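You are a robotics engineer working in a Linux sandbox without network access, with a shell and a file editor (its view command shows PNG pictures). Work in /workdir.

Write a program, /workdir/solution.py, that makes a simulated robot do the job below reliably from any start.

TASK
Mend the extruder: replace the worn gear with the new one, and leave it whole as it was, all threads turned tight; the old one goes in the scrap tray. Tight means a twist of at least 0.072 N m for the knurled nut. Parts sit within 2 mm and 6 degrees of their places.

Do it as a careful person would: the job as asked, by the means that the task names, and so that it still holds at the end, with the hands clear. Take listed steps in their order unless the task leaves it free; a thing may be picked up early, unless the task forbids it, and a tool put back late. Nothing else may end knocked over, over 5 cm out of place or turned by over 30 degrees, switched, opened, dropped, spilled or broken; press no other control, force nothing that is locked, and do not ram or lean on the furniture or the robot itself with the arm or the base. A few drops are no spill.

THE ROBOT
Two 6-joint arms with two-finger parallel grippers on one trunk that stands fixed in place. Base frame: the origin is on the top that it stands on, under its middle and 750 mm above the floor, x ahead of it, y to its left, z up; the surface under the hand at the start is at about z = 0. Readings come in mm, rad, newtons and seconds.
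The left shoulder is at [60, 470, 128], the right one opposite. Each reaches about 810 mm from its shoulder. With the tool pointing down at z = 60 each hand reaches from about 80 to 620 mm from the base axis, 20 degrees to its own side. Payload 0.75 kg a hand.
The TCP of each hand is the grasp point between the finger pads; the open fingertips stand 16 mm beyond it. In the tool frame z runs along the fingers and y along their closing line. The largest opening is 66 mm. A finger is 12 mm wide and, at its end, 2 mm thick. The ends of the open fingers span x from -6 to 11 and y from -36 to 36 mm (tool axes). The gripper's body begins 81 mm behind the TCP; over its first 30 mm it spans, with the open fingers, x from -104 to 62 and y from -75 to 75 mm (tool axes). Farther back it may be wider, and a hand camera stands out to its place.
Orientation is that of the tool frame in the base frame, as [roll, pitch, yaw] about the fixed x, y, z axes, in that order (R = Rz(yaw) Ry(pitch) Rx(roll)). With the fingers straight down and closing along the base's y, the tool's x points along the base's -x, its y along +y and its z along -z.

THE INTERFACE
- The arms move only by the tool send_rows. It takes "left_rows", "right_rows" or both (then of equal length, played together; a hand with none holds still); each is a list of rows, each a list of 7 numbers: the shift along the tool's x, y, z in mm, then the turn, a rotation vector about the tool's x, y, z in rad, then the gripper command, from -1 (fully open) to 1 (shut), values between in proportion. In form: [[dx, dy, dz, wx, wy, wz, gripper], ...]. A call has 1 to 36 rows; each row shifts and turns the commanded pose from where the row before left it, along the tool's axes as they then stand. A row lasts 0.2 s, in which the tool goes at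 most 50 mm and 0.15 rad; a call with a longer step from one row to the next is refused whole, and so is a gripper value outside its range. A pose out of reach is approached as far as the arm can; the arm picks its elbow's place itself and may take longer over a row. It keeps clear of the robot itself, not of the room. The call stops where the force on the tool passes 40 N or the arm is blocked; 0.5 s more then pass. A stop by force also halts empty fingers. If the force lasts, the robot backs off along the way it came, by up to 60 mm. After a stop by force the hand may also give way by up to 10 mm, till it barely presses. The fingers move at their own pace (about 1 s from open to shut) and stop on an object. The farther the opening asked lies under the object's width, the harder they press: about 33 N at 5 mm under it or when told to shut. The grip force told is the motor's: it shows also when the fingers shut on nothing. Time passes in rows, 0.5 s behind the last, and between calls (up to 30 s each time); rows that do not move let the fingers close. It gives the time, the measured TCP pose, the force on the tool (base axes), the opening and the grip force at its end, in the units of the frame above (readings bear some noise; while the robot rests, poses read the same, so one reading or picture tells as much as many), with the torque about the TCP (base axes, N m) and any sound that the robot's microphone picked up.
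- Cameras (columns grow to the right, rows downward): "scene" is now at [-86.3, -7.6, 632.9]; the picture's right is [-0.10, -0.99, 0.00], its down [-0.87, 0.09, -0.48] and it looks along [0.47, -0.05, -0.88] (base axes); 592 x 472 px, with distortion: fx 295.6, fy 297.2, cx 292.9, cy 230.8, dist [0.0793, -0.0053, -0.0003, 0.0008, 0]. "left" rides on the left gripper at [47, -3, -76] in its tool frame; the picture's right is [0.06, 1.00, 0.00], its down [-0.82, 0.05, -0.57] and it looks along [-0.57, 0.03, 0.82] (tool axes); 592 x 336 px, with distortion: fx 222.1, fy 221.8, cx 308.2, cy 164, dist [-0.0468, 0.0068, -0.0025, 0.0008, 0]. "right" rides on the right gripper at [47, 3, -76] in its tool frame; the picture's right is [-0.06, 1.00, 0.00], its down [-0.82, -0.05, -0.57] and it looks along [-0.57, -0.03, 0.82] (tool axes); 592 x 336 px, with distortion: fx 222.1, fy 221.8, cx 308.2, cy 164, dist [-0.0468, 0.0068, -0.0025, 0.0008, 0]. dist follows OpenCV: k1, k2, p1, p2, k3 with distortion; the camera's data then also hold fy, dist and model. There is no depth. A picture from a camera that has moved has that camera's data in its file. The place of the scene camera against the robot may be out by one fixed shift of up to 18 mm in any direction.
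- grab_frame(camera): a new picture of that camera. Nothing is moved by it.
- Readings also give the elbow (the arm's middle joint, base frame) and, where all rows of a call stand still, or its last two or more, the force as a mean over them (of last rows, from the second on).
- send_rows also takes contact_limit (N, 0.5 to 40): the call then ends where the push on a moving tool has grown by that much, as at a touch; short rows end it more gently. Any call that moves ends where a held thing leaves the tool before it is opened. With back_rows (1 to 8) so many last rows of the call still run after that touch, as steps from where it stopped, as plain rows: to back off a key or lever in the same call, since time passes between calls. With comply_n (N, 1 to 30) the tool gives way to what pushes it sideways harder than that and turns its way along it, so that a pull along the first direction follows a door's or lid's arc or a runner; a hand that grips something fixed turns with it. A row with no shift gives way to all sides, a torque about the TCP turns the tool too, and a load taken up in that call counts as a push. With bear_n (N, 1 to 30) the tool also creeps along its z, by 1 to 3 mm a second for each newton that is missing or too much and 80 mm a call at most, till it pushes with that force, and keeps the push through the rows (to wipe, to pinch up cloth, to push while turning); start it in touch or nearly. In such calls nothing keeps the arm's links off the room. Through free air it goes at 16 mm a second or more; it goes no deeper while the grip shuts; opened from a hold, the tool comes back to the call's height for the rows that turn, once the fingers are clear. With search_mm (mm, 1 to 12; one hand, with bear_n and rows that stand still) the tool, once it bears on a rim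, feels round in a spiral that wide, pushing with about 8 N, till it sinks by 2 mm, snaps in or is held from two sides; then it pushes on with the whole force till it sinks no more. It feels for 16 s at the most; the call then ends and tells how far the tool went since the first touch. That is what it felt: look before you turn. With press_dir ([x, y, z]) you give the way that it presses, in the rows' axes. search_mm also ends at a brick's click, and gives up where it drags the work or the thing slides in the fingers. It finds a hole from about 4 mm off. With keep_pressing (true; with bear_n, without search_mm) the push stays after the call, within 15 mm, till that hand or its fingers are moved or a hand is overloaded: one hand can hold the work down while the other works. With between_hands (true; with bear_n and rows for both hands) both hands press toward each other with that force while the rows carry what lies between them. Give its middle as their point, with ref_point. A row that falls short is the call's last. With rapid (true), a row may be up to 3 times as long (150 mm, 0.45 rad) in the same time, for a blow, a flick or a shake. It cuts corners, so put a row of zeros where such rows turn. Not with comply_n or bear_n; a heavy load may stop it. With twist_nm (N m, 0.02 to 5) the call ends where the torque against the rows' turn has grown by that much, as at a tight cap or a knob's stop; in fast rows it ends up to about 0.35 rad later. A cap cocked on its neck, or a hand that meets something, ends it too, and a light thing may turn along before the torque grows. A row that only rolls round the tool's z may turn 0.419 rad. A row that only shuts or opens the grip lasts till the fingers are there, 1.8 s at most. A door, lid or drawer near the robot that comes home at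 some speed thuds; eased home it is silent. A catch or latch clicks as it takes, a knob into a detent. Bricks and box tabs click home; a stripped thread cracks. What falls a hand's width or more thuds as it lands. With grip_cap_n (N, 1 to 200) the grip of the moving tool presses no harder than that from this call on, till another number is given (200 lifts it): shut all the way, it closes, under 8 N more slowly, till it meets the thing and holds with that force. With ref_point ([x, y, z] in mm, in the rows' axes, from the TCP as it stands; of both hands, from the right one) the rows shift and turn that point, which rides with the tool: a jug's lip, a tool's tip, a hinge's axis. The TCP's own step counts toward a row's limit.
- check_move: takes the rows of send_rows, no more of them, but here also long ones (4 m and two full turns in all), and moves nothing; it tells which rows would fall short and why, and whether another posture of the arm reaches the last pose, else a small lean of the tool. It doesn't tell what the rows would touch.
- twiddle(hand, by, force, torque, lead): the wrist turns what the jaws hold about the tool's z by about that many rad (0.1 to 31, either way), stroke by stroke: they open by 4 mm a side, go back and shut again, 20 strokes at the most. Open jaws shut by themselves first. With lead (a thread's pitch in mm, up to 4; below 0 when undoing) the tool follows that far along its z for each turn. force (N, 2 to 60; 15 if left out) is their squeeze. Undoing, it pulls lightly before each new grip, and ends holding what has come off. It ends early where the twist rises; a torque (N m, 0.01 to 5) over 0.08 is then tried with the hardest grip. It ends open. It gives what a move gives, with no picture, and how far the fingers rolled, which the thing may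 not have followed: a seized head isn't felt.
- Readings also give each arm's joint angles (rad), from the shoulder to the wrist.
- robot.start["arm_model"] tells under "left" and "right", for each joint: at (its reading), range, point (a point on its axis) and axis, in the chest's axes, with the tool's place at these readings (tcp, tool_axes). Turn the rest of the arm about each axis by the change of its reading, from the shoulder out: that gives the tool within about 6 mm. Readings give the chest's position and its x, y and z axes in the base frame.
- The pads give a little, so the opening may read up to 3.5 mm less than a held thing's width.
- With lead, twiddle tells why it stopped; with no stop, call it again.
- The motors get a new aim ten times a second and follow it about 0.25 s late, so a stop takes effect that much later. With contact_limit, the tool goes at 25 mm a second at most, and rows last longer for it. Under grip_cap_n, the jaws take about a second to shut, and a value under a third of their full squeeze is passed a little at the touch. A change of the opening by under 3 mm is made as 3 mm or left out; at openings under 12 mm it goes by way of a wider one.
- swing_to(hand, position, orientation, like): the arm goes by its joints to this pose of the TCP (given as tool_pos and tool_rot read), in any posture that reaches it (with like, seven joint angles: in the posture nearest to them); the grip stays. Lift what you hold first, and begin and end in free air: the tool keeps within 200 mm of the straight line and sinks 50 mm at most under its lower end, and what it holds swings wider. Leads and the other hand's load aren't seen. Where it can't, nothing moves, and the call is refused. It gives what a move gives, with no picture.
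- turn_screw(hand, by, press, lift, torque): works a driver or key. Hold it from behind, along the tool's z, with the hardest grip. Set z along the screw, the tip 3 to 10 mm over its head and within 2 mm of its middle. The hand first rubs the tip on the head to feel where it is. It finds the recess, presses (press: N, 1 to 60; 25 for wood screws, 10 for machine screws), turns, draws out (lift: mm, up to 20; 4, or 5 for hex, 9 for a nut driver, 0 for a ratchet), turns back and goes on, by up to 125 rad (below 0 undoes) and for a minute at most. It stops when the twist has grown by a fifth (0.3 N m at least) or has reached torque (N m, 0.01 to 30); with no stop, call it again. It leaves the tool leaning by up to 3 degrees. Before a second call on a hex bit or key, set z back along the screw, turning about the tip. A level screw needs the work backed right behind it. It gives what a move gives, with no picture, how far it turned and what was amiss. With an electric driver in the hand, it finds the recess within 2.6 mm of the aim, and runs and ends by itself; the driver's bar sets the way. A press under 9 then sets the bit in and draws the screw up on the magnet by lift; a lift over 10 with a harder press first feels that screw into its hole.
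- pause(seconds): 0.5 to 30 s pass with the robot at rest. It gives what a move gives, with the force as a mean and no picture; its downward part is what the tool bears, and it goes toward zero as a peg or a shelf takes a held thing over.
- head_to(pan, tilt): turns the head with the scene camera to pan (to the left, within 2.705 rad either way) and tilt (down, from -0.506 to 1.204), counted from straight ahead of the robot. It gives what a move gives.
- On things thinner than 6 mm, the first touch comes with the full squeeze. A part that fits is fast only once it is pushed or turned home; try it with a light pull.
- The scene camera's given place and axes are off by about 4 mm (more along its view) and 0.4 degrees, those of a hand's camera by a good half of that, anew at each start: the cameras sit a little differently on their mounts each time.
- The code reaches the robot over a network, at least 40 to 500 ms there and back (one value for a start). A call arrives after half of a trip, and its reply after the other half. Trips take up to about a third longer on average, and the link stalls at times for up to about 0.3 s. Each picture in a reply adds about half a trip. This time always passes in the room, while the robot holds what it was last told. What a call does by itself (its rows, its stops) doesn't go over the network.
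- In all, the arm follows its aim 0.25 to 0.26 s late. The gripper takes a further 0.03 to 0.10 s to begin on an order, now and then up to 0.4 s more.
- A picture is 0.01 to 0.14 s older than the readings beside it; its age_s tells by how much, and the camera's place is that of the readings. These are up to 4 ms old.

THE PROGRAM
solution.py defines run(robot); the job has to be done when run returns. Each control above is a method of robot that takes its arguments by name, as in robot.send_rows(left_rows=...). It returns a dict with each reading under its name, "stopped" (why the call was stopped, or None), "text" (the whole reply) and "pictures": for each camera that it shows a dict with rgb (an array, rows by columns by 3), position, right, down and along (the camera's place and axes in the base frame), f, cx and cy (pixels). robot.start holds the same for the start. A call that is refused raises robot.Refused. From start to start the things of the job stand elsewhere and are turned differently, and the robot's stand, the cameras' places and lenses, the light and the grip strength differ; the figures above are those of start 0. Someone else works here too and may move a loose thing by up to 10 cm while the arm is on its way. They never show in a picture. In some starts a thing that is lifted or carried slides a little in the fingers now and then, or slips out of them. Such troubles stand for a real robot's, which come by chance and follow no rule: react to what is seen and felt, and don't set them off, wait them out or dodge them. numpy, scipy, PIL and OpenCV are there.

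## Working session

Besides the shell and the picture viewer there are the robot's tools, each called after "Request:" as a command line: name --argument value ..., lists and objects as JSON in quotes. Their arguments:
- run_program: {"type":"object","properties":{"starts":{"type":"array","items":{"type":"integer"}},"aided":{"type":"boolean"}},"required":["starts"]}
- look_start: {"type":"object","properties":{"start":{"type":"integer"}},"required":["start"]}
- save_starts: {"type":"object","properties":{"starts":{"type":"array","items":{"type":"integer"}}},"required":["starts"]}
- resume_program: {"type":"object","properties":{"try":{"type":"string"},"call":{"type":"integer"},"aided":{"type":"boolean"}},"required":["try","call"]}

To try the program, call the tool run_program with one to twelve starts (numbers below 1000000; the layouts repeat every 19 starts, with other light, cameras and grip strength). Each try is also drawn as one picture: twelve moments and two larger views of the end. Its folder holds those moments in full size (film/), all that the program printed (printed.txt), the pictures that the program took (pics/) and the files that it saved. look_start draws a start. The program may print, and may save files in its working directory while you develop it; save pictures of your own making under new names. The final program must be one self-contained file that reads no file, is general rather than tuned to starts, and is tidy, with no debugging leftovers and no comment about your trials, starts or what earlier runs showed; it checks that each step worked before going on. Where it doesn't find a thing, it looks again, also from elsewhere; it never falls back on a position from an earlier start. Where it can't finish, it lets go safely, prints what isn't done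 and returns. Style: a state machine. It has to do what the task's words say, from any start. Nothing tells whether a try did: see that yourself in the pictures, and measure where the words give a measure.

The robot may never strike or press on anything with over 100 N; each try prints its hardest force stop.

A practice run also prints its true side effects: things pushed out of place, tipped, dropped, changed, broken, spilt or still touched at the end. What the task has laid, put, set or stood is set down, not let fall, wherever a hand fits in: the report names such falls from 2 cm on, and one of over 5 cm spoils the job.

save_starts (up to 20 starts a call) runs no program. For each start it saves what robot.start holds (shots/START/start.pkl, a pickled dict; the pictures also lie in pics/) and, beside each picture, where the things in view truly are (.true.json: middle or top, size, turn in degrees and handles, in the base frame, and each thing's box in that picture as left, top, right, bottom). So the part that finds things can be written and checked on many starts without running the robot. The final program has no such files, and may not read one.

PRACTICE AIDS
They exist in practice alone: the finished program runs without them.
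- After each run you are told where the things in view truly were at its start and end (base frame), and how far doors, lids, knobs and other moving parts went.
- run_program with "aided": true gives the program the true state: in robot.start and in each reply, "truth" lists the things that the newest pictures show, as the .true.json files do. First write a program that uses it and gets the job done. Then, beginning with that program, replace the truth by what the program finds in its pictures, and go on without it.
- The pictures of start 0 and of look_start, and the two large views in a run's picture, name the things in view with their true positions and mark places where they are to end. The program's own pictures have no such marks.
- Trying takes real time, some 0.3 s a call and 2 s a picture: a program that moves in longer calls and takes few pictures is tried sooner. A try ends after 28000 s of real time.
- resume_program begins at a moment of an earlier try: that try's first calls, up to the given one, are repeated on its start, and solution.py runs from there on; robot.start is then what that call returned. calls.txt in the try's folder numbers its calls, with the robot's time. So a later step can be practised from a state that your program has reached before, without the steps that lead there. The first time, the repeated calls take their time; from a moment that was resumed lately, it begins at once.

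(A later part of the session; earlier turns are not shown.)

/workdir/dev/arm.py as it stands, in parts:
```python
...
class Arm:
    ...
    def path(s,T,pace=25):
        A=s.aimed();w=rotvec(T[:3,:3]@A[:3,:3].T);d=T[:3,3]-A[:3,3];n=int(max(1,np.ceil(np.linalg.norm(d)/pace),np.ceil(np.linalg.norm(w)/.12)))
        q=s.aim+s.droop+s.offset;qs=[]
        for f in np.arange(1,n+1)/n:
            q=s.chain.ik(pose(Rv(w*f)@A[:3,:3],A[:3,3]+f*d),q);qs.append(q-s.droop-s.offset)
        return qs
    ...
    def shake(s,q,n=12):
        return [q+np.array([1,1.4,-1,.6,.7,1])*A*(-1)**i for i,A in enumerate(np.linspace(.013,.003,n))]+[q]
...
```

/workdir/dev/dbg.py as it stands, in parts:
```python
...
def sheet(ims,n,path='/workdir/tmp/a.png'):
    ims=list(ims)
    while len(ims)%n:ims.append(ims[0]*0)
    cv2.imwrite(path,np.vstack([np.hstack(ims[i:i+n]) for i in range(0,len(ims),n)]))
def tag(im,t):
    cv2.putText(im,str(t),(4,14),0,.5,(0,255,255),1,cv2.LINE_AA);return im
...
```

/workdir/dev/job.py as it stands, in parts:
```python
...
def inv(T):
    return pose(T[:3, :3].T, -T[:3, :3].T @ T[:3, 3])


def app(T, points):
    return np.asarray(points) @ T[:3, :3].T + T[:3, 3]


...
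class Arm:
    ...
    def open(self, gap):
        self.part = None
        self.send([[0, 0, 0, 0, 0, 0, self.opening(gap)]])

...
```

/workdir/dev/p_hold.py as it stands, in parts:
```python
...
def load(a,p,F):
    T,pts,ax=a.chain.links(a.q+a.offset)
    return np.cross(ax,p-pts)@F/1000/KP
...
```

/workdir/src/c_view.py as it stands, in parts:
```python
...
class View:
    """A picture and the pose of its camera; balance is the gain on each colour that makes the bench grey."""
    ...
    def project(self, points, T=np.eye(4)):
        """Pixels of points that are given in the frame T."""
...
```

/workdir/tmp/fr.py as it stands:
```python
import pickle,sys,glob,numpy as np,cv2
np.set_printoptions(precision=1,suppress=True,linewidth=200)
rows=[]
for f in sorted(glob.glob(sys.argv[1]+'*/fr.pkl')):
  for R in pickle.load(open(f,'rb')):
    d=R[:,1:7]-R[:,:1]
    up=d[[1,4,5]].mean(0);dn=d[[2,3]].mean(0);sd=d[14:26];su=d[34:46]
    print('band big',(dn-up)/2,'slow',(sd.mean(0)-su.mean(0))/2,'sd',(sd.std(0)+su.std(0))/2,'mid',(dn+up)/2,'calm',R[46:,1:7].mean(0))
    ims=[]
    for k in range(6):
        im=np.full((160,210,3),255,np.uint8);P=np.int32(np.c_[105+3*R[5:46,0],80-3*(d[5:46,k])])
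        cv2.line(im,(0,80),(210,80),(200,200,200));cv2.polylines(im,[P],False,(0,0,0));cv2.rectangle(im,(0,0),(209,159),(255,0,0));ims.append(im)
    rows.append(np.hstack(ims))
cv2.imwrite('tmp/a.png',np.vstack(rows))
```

Request:
run_program --starts '[19,10]' --aided true

```text
start 19: the program ran to its end; ended at 187 s after 158 calls; force stops 0; side effects: none; picture: runs/023_start19/film.png
truly, at the start (base frame, mm): extruder middle [163.0, -225.0, 46.0], turned -91.0 degrees; extruder cover middle [163.0, -225.0, 77.0], turned -91.0 degrees; new gear middle [226.0, 12.0, 13.0], turned -88.0 degrees; knurled nut middle [147.0, -209.0, 89.0], turned -91.0 degrees; knurled nut middle [178.0, -240.0, 89.0], turned -91.0 degrees; scrap top [205.0, 134.0, 4.0], turned -99.0 degrees; cell charger test button middle [330.0, 390.0, 25.0], slid to -0.0 (shut 0.0, open 3.0); cell charger middle [400.0, 390.0, 17.0], turned -90.0 degrees; leaflet middle [376.0, -265.0, 169.0], turned -90.0 degrees; rough bracket middle [220.0, 470.0, 21.0], turned -90.0 degrees; bench power supply volts dial middle [399.0, 222.0, 75.0], turned to 0.0 degrees (shut 0.0, open 180.0); pasted board middle [225.0, 350.0, 6.0], turned -86.0 degrees; bench power supply power switch middle [403.0, 240.0, 28.0], turned to -7.0 degrees (shut -7.0, open 7.0); soldering iron middle [325.0, -490.0, 39.0], turned -90.0 degrees; soldering iron cord middle [306.0, -428.0, 6.0]; battery cell middle [220.0, 275.0, 9.0], turned 0.0 degrees
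truly, at the end (base frame, mm): extruder middle [163.0, -225.0, 46.0], turned -91.0 degrees; extruder cover middle [163.0, -225.0, 77.0], turned -91.0 degrees; new gear middle [226.0, 12.0, 13.0], turned -88.0 degrees; knurled nut middle [147.0, -209.0, 89.0], turned -91.0 degrees; knurled nut middle [178.0, -240.0, 89.0], turned -91.0 degrees; scrap top [205.0, 134.0, 4.0], turned -99.0 degrees; leaflet middle [376.0, -265.0, 169.0], turned -90.0 degrees; pasted board middle [225.0, 350.0, 6.0], turned -86.0 degrees; battery cell middle [220.0, 275.0, 9.0], turned 0.0 degrees; battery cell middle [210.0, 240.0, 9.0], turned 0.0 degrees; cell charger test button middle [330.0, 390.0, 25.0], slid to -0.0 (shut 0.0, open 3.0); rough bracket middle [220.0, 470.0, 21.0], turned -90.0 degrees; soldering iron cord middle [306.0, -428.0, 6.0]; soldering iron middle [325.0, -490.0, 39.0], turned -90.0 degrees; test fan middle [319.0, 190.0, 42.0], turned to 0.0 degrees (shut 0.0, open 360.0); iron rest middle [300.0, -490.0, 24.0], turned -90.0 degrees
truly, parts that move: cell charger test button slides from 0 (shut) to 3 (open) mm: -0 at the start, -0 to -0 on the way, -0 at the end; bench power supply volts dial turns from 0 (shut) to 180 (open) degrees: 0 at the start, 0 to 0 on the way, 0 at the end; bench power supply power switch turns from -7 (shut) to 7 (open) degrees: -7 at the start, -7 to -7 on the way, -7 at the end; test fan turns from 0 (shut) to 360 (open) degrees: 0 at the start, 0 to 0 on the way, 0 at the end; insert press knob slides from 0 (shut) to 75 (open) mm: -0 at the start, -0 to -0 on the way, -0 at the end

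start 10: the program ran to its end; ended at 163 s after 158 calls; force stops 0; side effects: none; picture: runs/023_start10/film.png
truly, at the start (base frame, mm): extruder middle [201.0, -214.0, 46.0], turned -81.0 degrees; extruder cover middle [201.0, -214.0, 77.0], turned -81.0 degrees; new gear middle [211.0, 63.0, 13.0], turned -79.0 degrees; knurled nut middle [183.0, -201.0, 89.0], turned -81.0 degrees; knurled nut middle [219.0, -227.0, 89.0], turned -81.0 degrees; scrap top [210.0, 229.0, 4.0], turned -98.0 degrees; leaflet middle [376.0, -165.0, 169.0], turned -90.0 degrees; bench power supply volts dial middle [399.0, 322.0, 75.0], turned to 0.0 degrees (shut 0.0, open 180.0); soldering iron middle [325.0, -390.0, 39.0], turned -90.0 degrees; cell charger test button middle [330.0, 490.0, 25.0], slid to -0.0 (shut 0.0, open 3.0); cell charger middle [400.0, 490.0, 17.0], turned -90.0 degrees; iron rest middle [300.0, -390.0, 24.0], turned -90.0 degrees; bench power supply power switch middle [403.0, 340.0, 28.0], turned to -7.0 degrees (shut -7.0, open 7.0); soldering iron cord middle [306.0, -328.0, 6.0]; bench power supply output button middle [405.0, 248.0, 85.0], slid to -0.0 (shut 0.0, open 3.0); test fan middle [319.0, 290.0, 42.0], turned to 0.0 degrees (shut 0.0, open 360.0)
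truly, at the end (base frame, mm): extruder middle [201.0, -214.0, 46.0], turned -81.0 degrees; extruder cover middle [201.0, -214.0, 77.0], turned -81.0 degrees; new gear middle [211.0, 63.0, 13.0], turned -79.0 degrees; knurled nut middle [183.0, -201.0, 89.0], turned -81.0 degrees; knurled nut middle [219.0, -227.0, 89.0], turned -81.0 degrees; scrap top [210.0, 229.0, 4.0], turned -98.0 degrees; battery cell middle [210.0, 340.0, 9.0], turned 0.0 degrees; soldering iron middle [325.0, -390.0, 39.0], turned -90.0 degrees; battery cell middle [220.0, 375.0, 9.0], turned 0.0 degrees; test fan middle [319.0, 290.0, 42.0], turned to 0.0 degrees (shut 0.0, open 360.0); iron rest middle [300.0, -390.0, 24.0], turned -90.0 degrees; soldering iron cord middle [306.0, -328.0, 6.0]; scrap tray middle [210.0, 229.0, 10.0], turned -98.0 degrees; pasted board middle [225.0, 450.0, 6.0], turned -86.0 degrees; bench power supply volts dial middle [399.0, 322.0, 75.0], turned to 0.0 degrees (shut 0.0, open 180.0); leaflet middle [376.0, -165.0, 169.0], turned -90.0 degrees
truly, parts that move: bench power supply volts dial turns from 0 (shut) to 180 (open) degrees: 0 at the start, 0 to 0 on the way, 0 at the end; cell charger test button slides from 0 (shut) to 3 (open) mm: -0 at the start, -0 to -0 on the way, -0 at the end; bench power supply power switch turns from -7 (shut) to 7 (open) degrees: -7 at the start, -7 to -7 on the way, -7 at the end; bench power supply output button slides from 0 (shut) to 3 (open) mm: -0 at the start, -0 to -0 on the way, -0 at the end; test fan turns from 0 (shut) to 360 (open) degrees: 0 at the start, 0 to 0 on the way, 0 at the end; reflow hot plate start button slides from 0 (shut) to 3 (open) mm: -0 at the start, -0 to -0 on the way, -0 at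 the end; insert press knob slides from 0 (shut) to 75 (open) mm: -0 at the start, -0 to -0 on the way, -0 at the end
```

```bash
cd /workdir; python tmp/fr.py runs/023
```

```text
band big [ 5.4  9.5 11.1  2.1  4.   8.3] slow [3.  7.  8.9 3.6 1.9 3.3] sd [2.4 1.6 1.2 1.8 1.8 3.4] mid [  8.4   6.1  -2.2 -17.1   0.4  14.3] calm [  3.    2.6  -4.5 -17.4  -2.    8. ]
band big [ 3.2 13.   9.   4.1  3.3  7.8] slow [ 4.1 13.1  8.4  2.8  2.7  4.7] sd [1.1 1.7 2.8 2.1 3.1 2.1] mid [  1.1  17.9  -0.2 -19.    2.2   5. ] calm [ -1.8  17.3  -2.5 -17.6   0.4   3.2]
band big [ 4.9 11.5  9.1  2.3  4.5  6.4] slow [ 5.3 11.2  7.3  2.3  2.   5.6] sd [1.4 1.7 1.8 1.6 2.3 2.3] mid [ -1.   10.1  -8.  -19.5  -1.1   7.3] calm [ -0.8  14.9  -4.7 -21.9   1.   10. ]
band big [4.3 8.8 9.9 4.1 3.8 4.5] slow [4.6 7.9 8.7 2.7 2.9 4.9] sd [1.6 1.9 1.9 1.9 2.6 2.1] mid [  2.5   7.1  -3.9 -13.7  -0.3   9.5] calm [  3.6   4.9  -4.  -14.3   2.1   9.1]
band big [ 1.2 12.8  9.9  2.9  5.8  3.5] slow [ 4.8 13.7  8.2  3.1  2.   4.7] sd [1.  1.7 2.7 1.9 2.8 2. ] mid [ -1.9  11.1 -10.  -15.4   2.4   1.8] calm [ -2.7  18.4  -4.2 -14.7   2.9   3.2]
band big [4.1 9.6 7.9 3.8 2.6 5.6] slow [ 6.9 10.9  9.6  2.1  4.2  6.9] sd [1.1 1.4 2.1 1.3 2.9 2.6] mid [ -0.5   9.5  -5.8 -20.7   2.1   8.2] calm [  1.   13.4  -6.6 -19.9  -3.5  11.6]
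```

View /workdir/tmp/a.png

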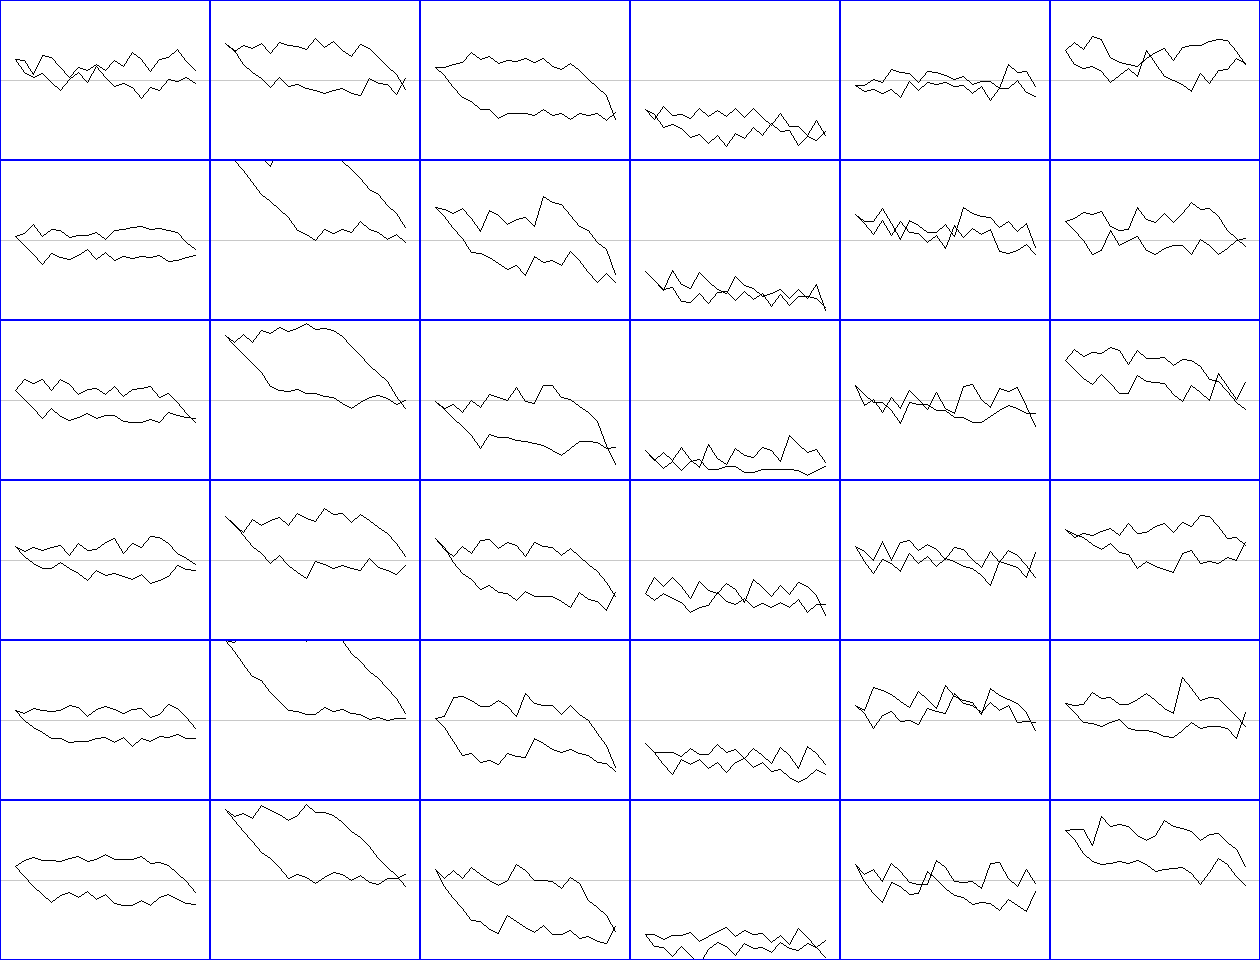

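```bash
cd /workdir
cat > tmp/o.py <<'E'
import sys;sys.path.insert(0,'/workdir/dev')
from dbg import *
ims=[]
for run,i in (('011_start0',15),('011_start7',15),('019_start0',1),('011_start0',3),('011_start0',8),('018_start0',0)):
    L=pickle.load(open(f'runs/{run}/log.pkl','rb'));e=L[i];v=View(e['picture'],e['camera'],e['balance']);f=max(e['fits'],key=lambda f:f[4]);T=f[3]
    x,y=np.meshgrid(np.arange(-50,35,.2),np.arange(42.5,-42.5,-.2));P=np.stack([x,y,0*x+59],-1)
    im=cv2.cvtColor(cv2.remap(e['picture']['rgb'],*np.float32(v.project(P,T)).transpose(2,0,1),cv2.INTER_CUBIC),cv2.COLOR_RGB2BGR);im=np.uint8(255*(im/255.)**.7)
    for a in range(-50,40,10):
        for b in range(-40,50,10):cv2.circle(im,(int((a+50)*5),int((42.5-b)*5)),2 if a and b else 3,(0,255,255),-1)
    ims.append(tag(im,np.round(app(inv(T),v.camera[:3,3]))))
sheet(ims,3)
E
python tmp/o.py
```

```text
(no output)
```

View /workdir/tmp/a.png

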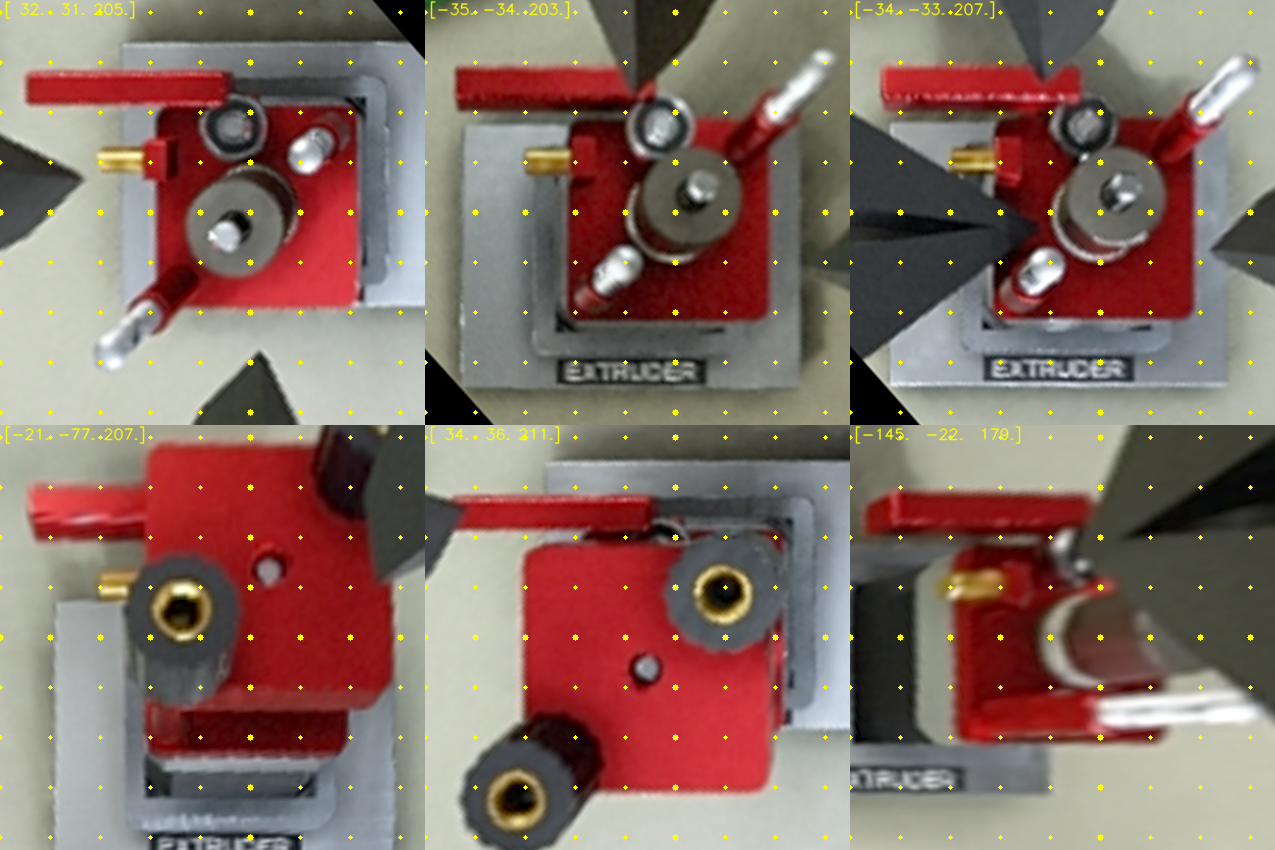

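```bash
cd /workdir; wc -l src/*.py; ls; ls dev tmp | head -100
```

```text
   85 src/a_head.py
  119 src/b_shapes.py
  208 src/c_view.py
  318 src/d_arm.py
  346 src/e_job.py
 1076 total
dev
pics
runs
shots
solution.py
src
start0
tmp
dev:
__pycache__
arm.py
ba0.py
ba1.py
build.sh
cal1.py
dbg.py
fing.py
fit0.py
fit1.py
geo.py
job.py
kin.py
model.py
p_hold.py
probe_base.py
show.py
trk.py
vis.py
wrap.py

tmp:
A5.pkl
A5b.pkl
F.pkl
G.pkl
L0.pkl
L1.pkl
a.png
all_a.png
all_b.png
fr.py
h.py
l.py
leaf.png
m.py
o.py
v.py
v2.py
z.py
```

```bash
cd /workdir; cat src/a_head.py src/b_shapes.py
```

```text
"""Mends the extruder: the worn gear is swapped for the new one and goes in the scrap tray.

The job is a state machine (class Job). Each state looks, acts, checks the outcome and names
the next state. Things are found by fitting small solid models to the edges in a picture.
Lengths are in mm, angles in rad, and a pose is a 4 x 4 matrix in the base frame.
"""
import cv2
import numpy as np
from scipy.optimize import least_squares
from scipy.spatial.transform import Rotation


class Trouble(Exception):
    """A step did not work out; the state that it belongs to may be tried again."""


class Slipped(Trouble):
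    """The part has left the fingers."""


# ---------------------------------------------------------------- poses

def turn(vector):
    return Rotation.from_rotvec(vector).as_matrix()


def rotvec(R):
    return Rotation.from_matrix(R).as_rotvec()


def pose(R=np.eye(3), p=(0, 0, 0)):
    T = np.eye(4)
    T[:3, :3], T[:3, 3] = R, p
    return T


def upright(p, yaw=0.0):
    return pose(turn([0, 0, yaw]), p)


def shift(x=0.0, y=0.0, z=0.0):
    return pose(p=(x, y, z))


def inv(T):
    return pose(T[:3, :3].T, -T[:3, :3].T @ T[:3, 3])


def app(T, points):
    return np.asarray(points) @ T[:3, :3].T + T[:3, 3]


def yaw_of(T):
    return np.arctan2(-T[0, 1], T[1, 1])


def wrap(angle):
    return (angle + np.pi) % (2 * np.pi) - np.pi


def unit(vectors):
    return vectors / np.maximum(np.linalg.norm(vectors, axis=-1, keepdims=True), 1e-9)


def apart(a, b):
    """Distance of two points on the bench."""
    return float(np.hypot(a[0] - b[0], a[1] - b[1]))


def nudged(T, x, centre):
    """T turned by x[:3] about its own point centre, and shifted by x[3:] along its own axes."""
    R = turn(x[:3])
    return T @ pose(R, x[3:] + centre - R @ centre)


def robust_fit(residuals, x, weights, spread, reach):
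    """Gauss-Newton steps on six pose numbers; spread is their prior, reach the search range in px."""
    for _ in range(3):
        r = residuals(x)
        J = np.array([(residuals(x + d) - r) / d.sum() for d in np.diag([1e-4] * 3 + [1e-2] * 3)]).T
        w = weights / (1 + (5 * r / reach) ** 2) / (reach / 3) ** 2
        x = x - np.linalg.solve(J.T @ (w[:, None] * J) + np.diag(spread ** -2.0), J.T @ (w * r) + x / spread ** 2)
    return x


# ---------------------------------------------------------------- shapes

class Solid:
    """An upright convex prism or cylinder. Paint 'any' hides things, but gives no edges itself."""

    def __init__(self, paint, z0, z1, outline=None, disc=None, wall=None, weight=1.0):
        self.paint, self.wall, self.weight = paint, wall or paint, weight
        self.z0, self.z1, self.disc = z0, z1, disc
        if disc is not None:
            a = np.arange(20) * np.pi / 10
            outline = np.array(disc[:2]) + 1.006 * disc[2] * np.c_[np.cos(a), np.sin(a)]
        self.outline = np.array(outline, float)
        along = unit(np.roll(self.outline, -1, 0) - self.outline)
        out = np.c_[along[:, 1], -along[:, 0]]
        walls = np.c_[out, np.zeros(len(out)), -(out * self.outline).sum(1)]
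        self.planes = np.vstack([walls, [0, 0, 1, -z1], [0, 0, -1, z0]])
        self.corners = np.vstack([np.c_[self.outline, np.full(len(out), z)] for z in (z0, z1)])

    def edges(self, eye):
        """Points on the edges as seen from eye, and the edges' directions there."""
        points, directions, lines = [], [], []
        if self.disc is None:
            uprights = self.outline
            for a, b in zip(self.outline, np.roll(self.outline, -1, 0)):
                lines += [(np.r_[a, z], np.r_[b, z]) for z in (self.z0, self.z1)]
        else:
            middle, radius = np.array(self.disc[:2], float), self.disc[2]
            a = np.linspace(0, 2 * np.pi, int(10 + 3 * radius), endpoint=False)
            for z in (self.z0, self.z1):
                points.append(np.c_[middle + radius * np.c_[np.cos(a), np.sin(a)], z + 0 * a])
                directions.append(np.c_[-np.sin(a), np.cos(a), 0 * a])
            d = eye[:2] - middle
            a = np.arctan2(d[1], d[0]) + np.array([1, -1]) * np.arccos(radius / max(np.hypot(*d), radius))
            uprights = middle + radius * np.c_[np.cos(a), np.sin(a)]
        lines += [(np.r_[u, self.z0], np.r_[u, self.z1]) for u in uprights]
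        for a, b in lines:
            n = max(1, int(np.linalg.norm(b - a) / 2.2))
            points.append(np.linspace(a, b, n + 2)[1:-1])
            directions.append(np.tile(unit(b - a), (n, 1)))
        return np.vstack(points), np.vstack(directions)


def box(x0, x1, y0, y1, cut=0.0):
    if not cut:
        return [[x0, y0], [x1, y0], [x1, y1], [x0, y1]]
    return [[x0 + cut, y0], [x1 - cut, y0], [x1, y0 + cut], [x1, y1 - cut],
            [x1 - cut, y1], [x0 + cut, y1], [x0, y1 - cut], [x0, y0 + cut]]


def square(half, cut):
    return box(-half, half, -half, half, cut)


# The extruder's frame stands on the bench under the shaft, x along the foot's long side.
STUDS = (np.array([15.5, 15.5]), np.array([-15.5, -15.5]))
STUD_TIP = 91.0
SHAFT_TIP = 81.0
GEAR_SEAT = 54.0
COVER_SEAT = 73.2
NUT_SEAT = 82.2
THREAD_LENGTH = 4.5
THREAD_PITCH = 0.8
TRAY_FLOOR = 4.0


def spot_on(paint, z, x, y, radius):
    return Solid(paint, z - 0.1, z + 0.05, disc=(x, y, radius))


def nut_shape(x=0.0, y=0.0, z=0.0):
    return [Solid('dark', z, z + 14.3, disc=(x, y, 8.5)), spot_on('brass', z + 14.3, x, y, 4.4)]


def new_gear_shape(x=0.0, y=0.0, z=0.0):
    return [Solid('brass', z + 0.5, z + 18, disc=(x, y, 8.87), wall='sheen'), spot_on('hole', z + 18, x, y, 2.7)]


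def worn_gear_shape(x=0.0, y=0.0, z=0.0):
    return [Solid('grey', z + 0.5, z + 18, disc=(x, y, 8.87))]


def cover_shape(x=0.0, y=0.0, z=0.0):
    plate = Solid('red', z + 0.3, z + 8.8, np.array(square(20.8, 2)) + [x, y])
    return [plate] + [spot_on('hole', z + 8.8, x + u, y + v, 2.7) for u, v in ((0, 0), *STUDS)]


def body_shape():
    """The extruder without the parts that come off."""
    solids = [Solid('steel', 0, 10.3, box(-45, 45, -35, 35), wall='shade', weight=0.5),
              Solid('steel', 10.3, 18, square(26, 1.5), weight=0),
              Solid('steel', 18, 50.5, square(21, 4), weight=0),
              Solid('red', 50.5, 53.3, square(20.9, 1.8)),
              Solid('red', 55.8, 61.5, box(-43.2, -5.8, 22, 28.1), weight=0.5),
              Solid('bright', 56, 61, disc=(-3, 17, 6.45), weight=0.5),
              Solid('any', 53.3, 62, box(-33, -15, 3, 13), weight=0),
              Solid('any', 53.3, SHAFT_TIP, disc=(0, 0, 3.2), weight=0)]
    for x, y in STUDS:
        solids += [Solid('red', 53.3, COVER_SEAT, disc=(x, y, 4.05)),
                   Solid('bright', COVER_SEAT, STUD_TIP - 1, disc=(x, y, 2.5), weight=0.5)]
    return solids


SCRAP_SHAPE = [Solid('red', 0, 20, box(-50, 50, -45, 45, 3))]


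def first_hits(solids, eye, rays):
    """For the rays eye + t * ray: the face met first (2k: top of solid k, 2k + 1: its wall, -1: none), and t."""
    face, depth = np.full(len(rays), -1), np.full(len(rays), np.inf)
    for k, solid in enumerate(solids):
        slope = rays @ solid.planes[:, :3].T
        slope[np.abs(slope) < 1e-9] = 1e-9
        t = -(solid.planes[:, :3] @ eye + solid.planes[:, 3]) / slope
        entries = np.where(slope < 0, t, 0)
        enter, leave = entries.max(1), np.where(slope > 0, t, np.inf).min(1)
        hit = (enter < leave) & (enter < depth)
        face[hit], depth[hit] = 2 * k + (entries[hit, -2] < enter[hit]), enter[hit]
    return face, depth
```

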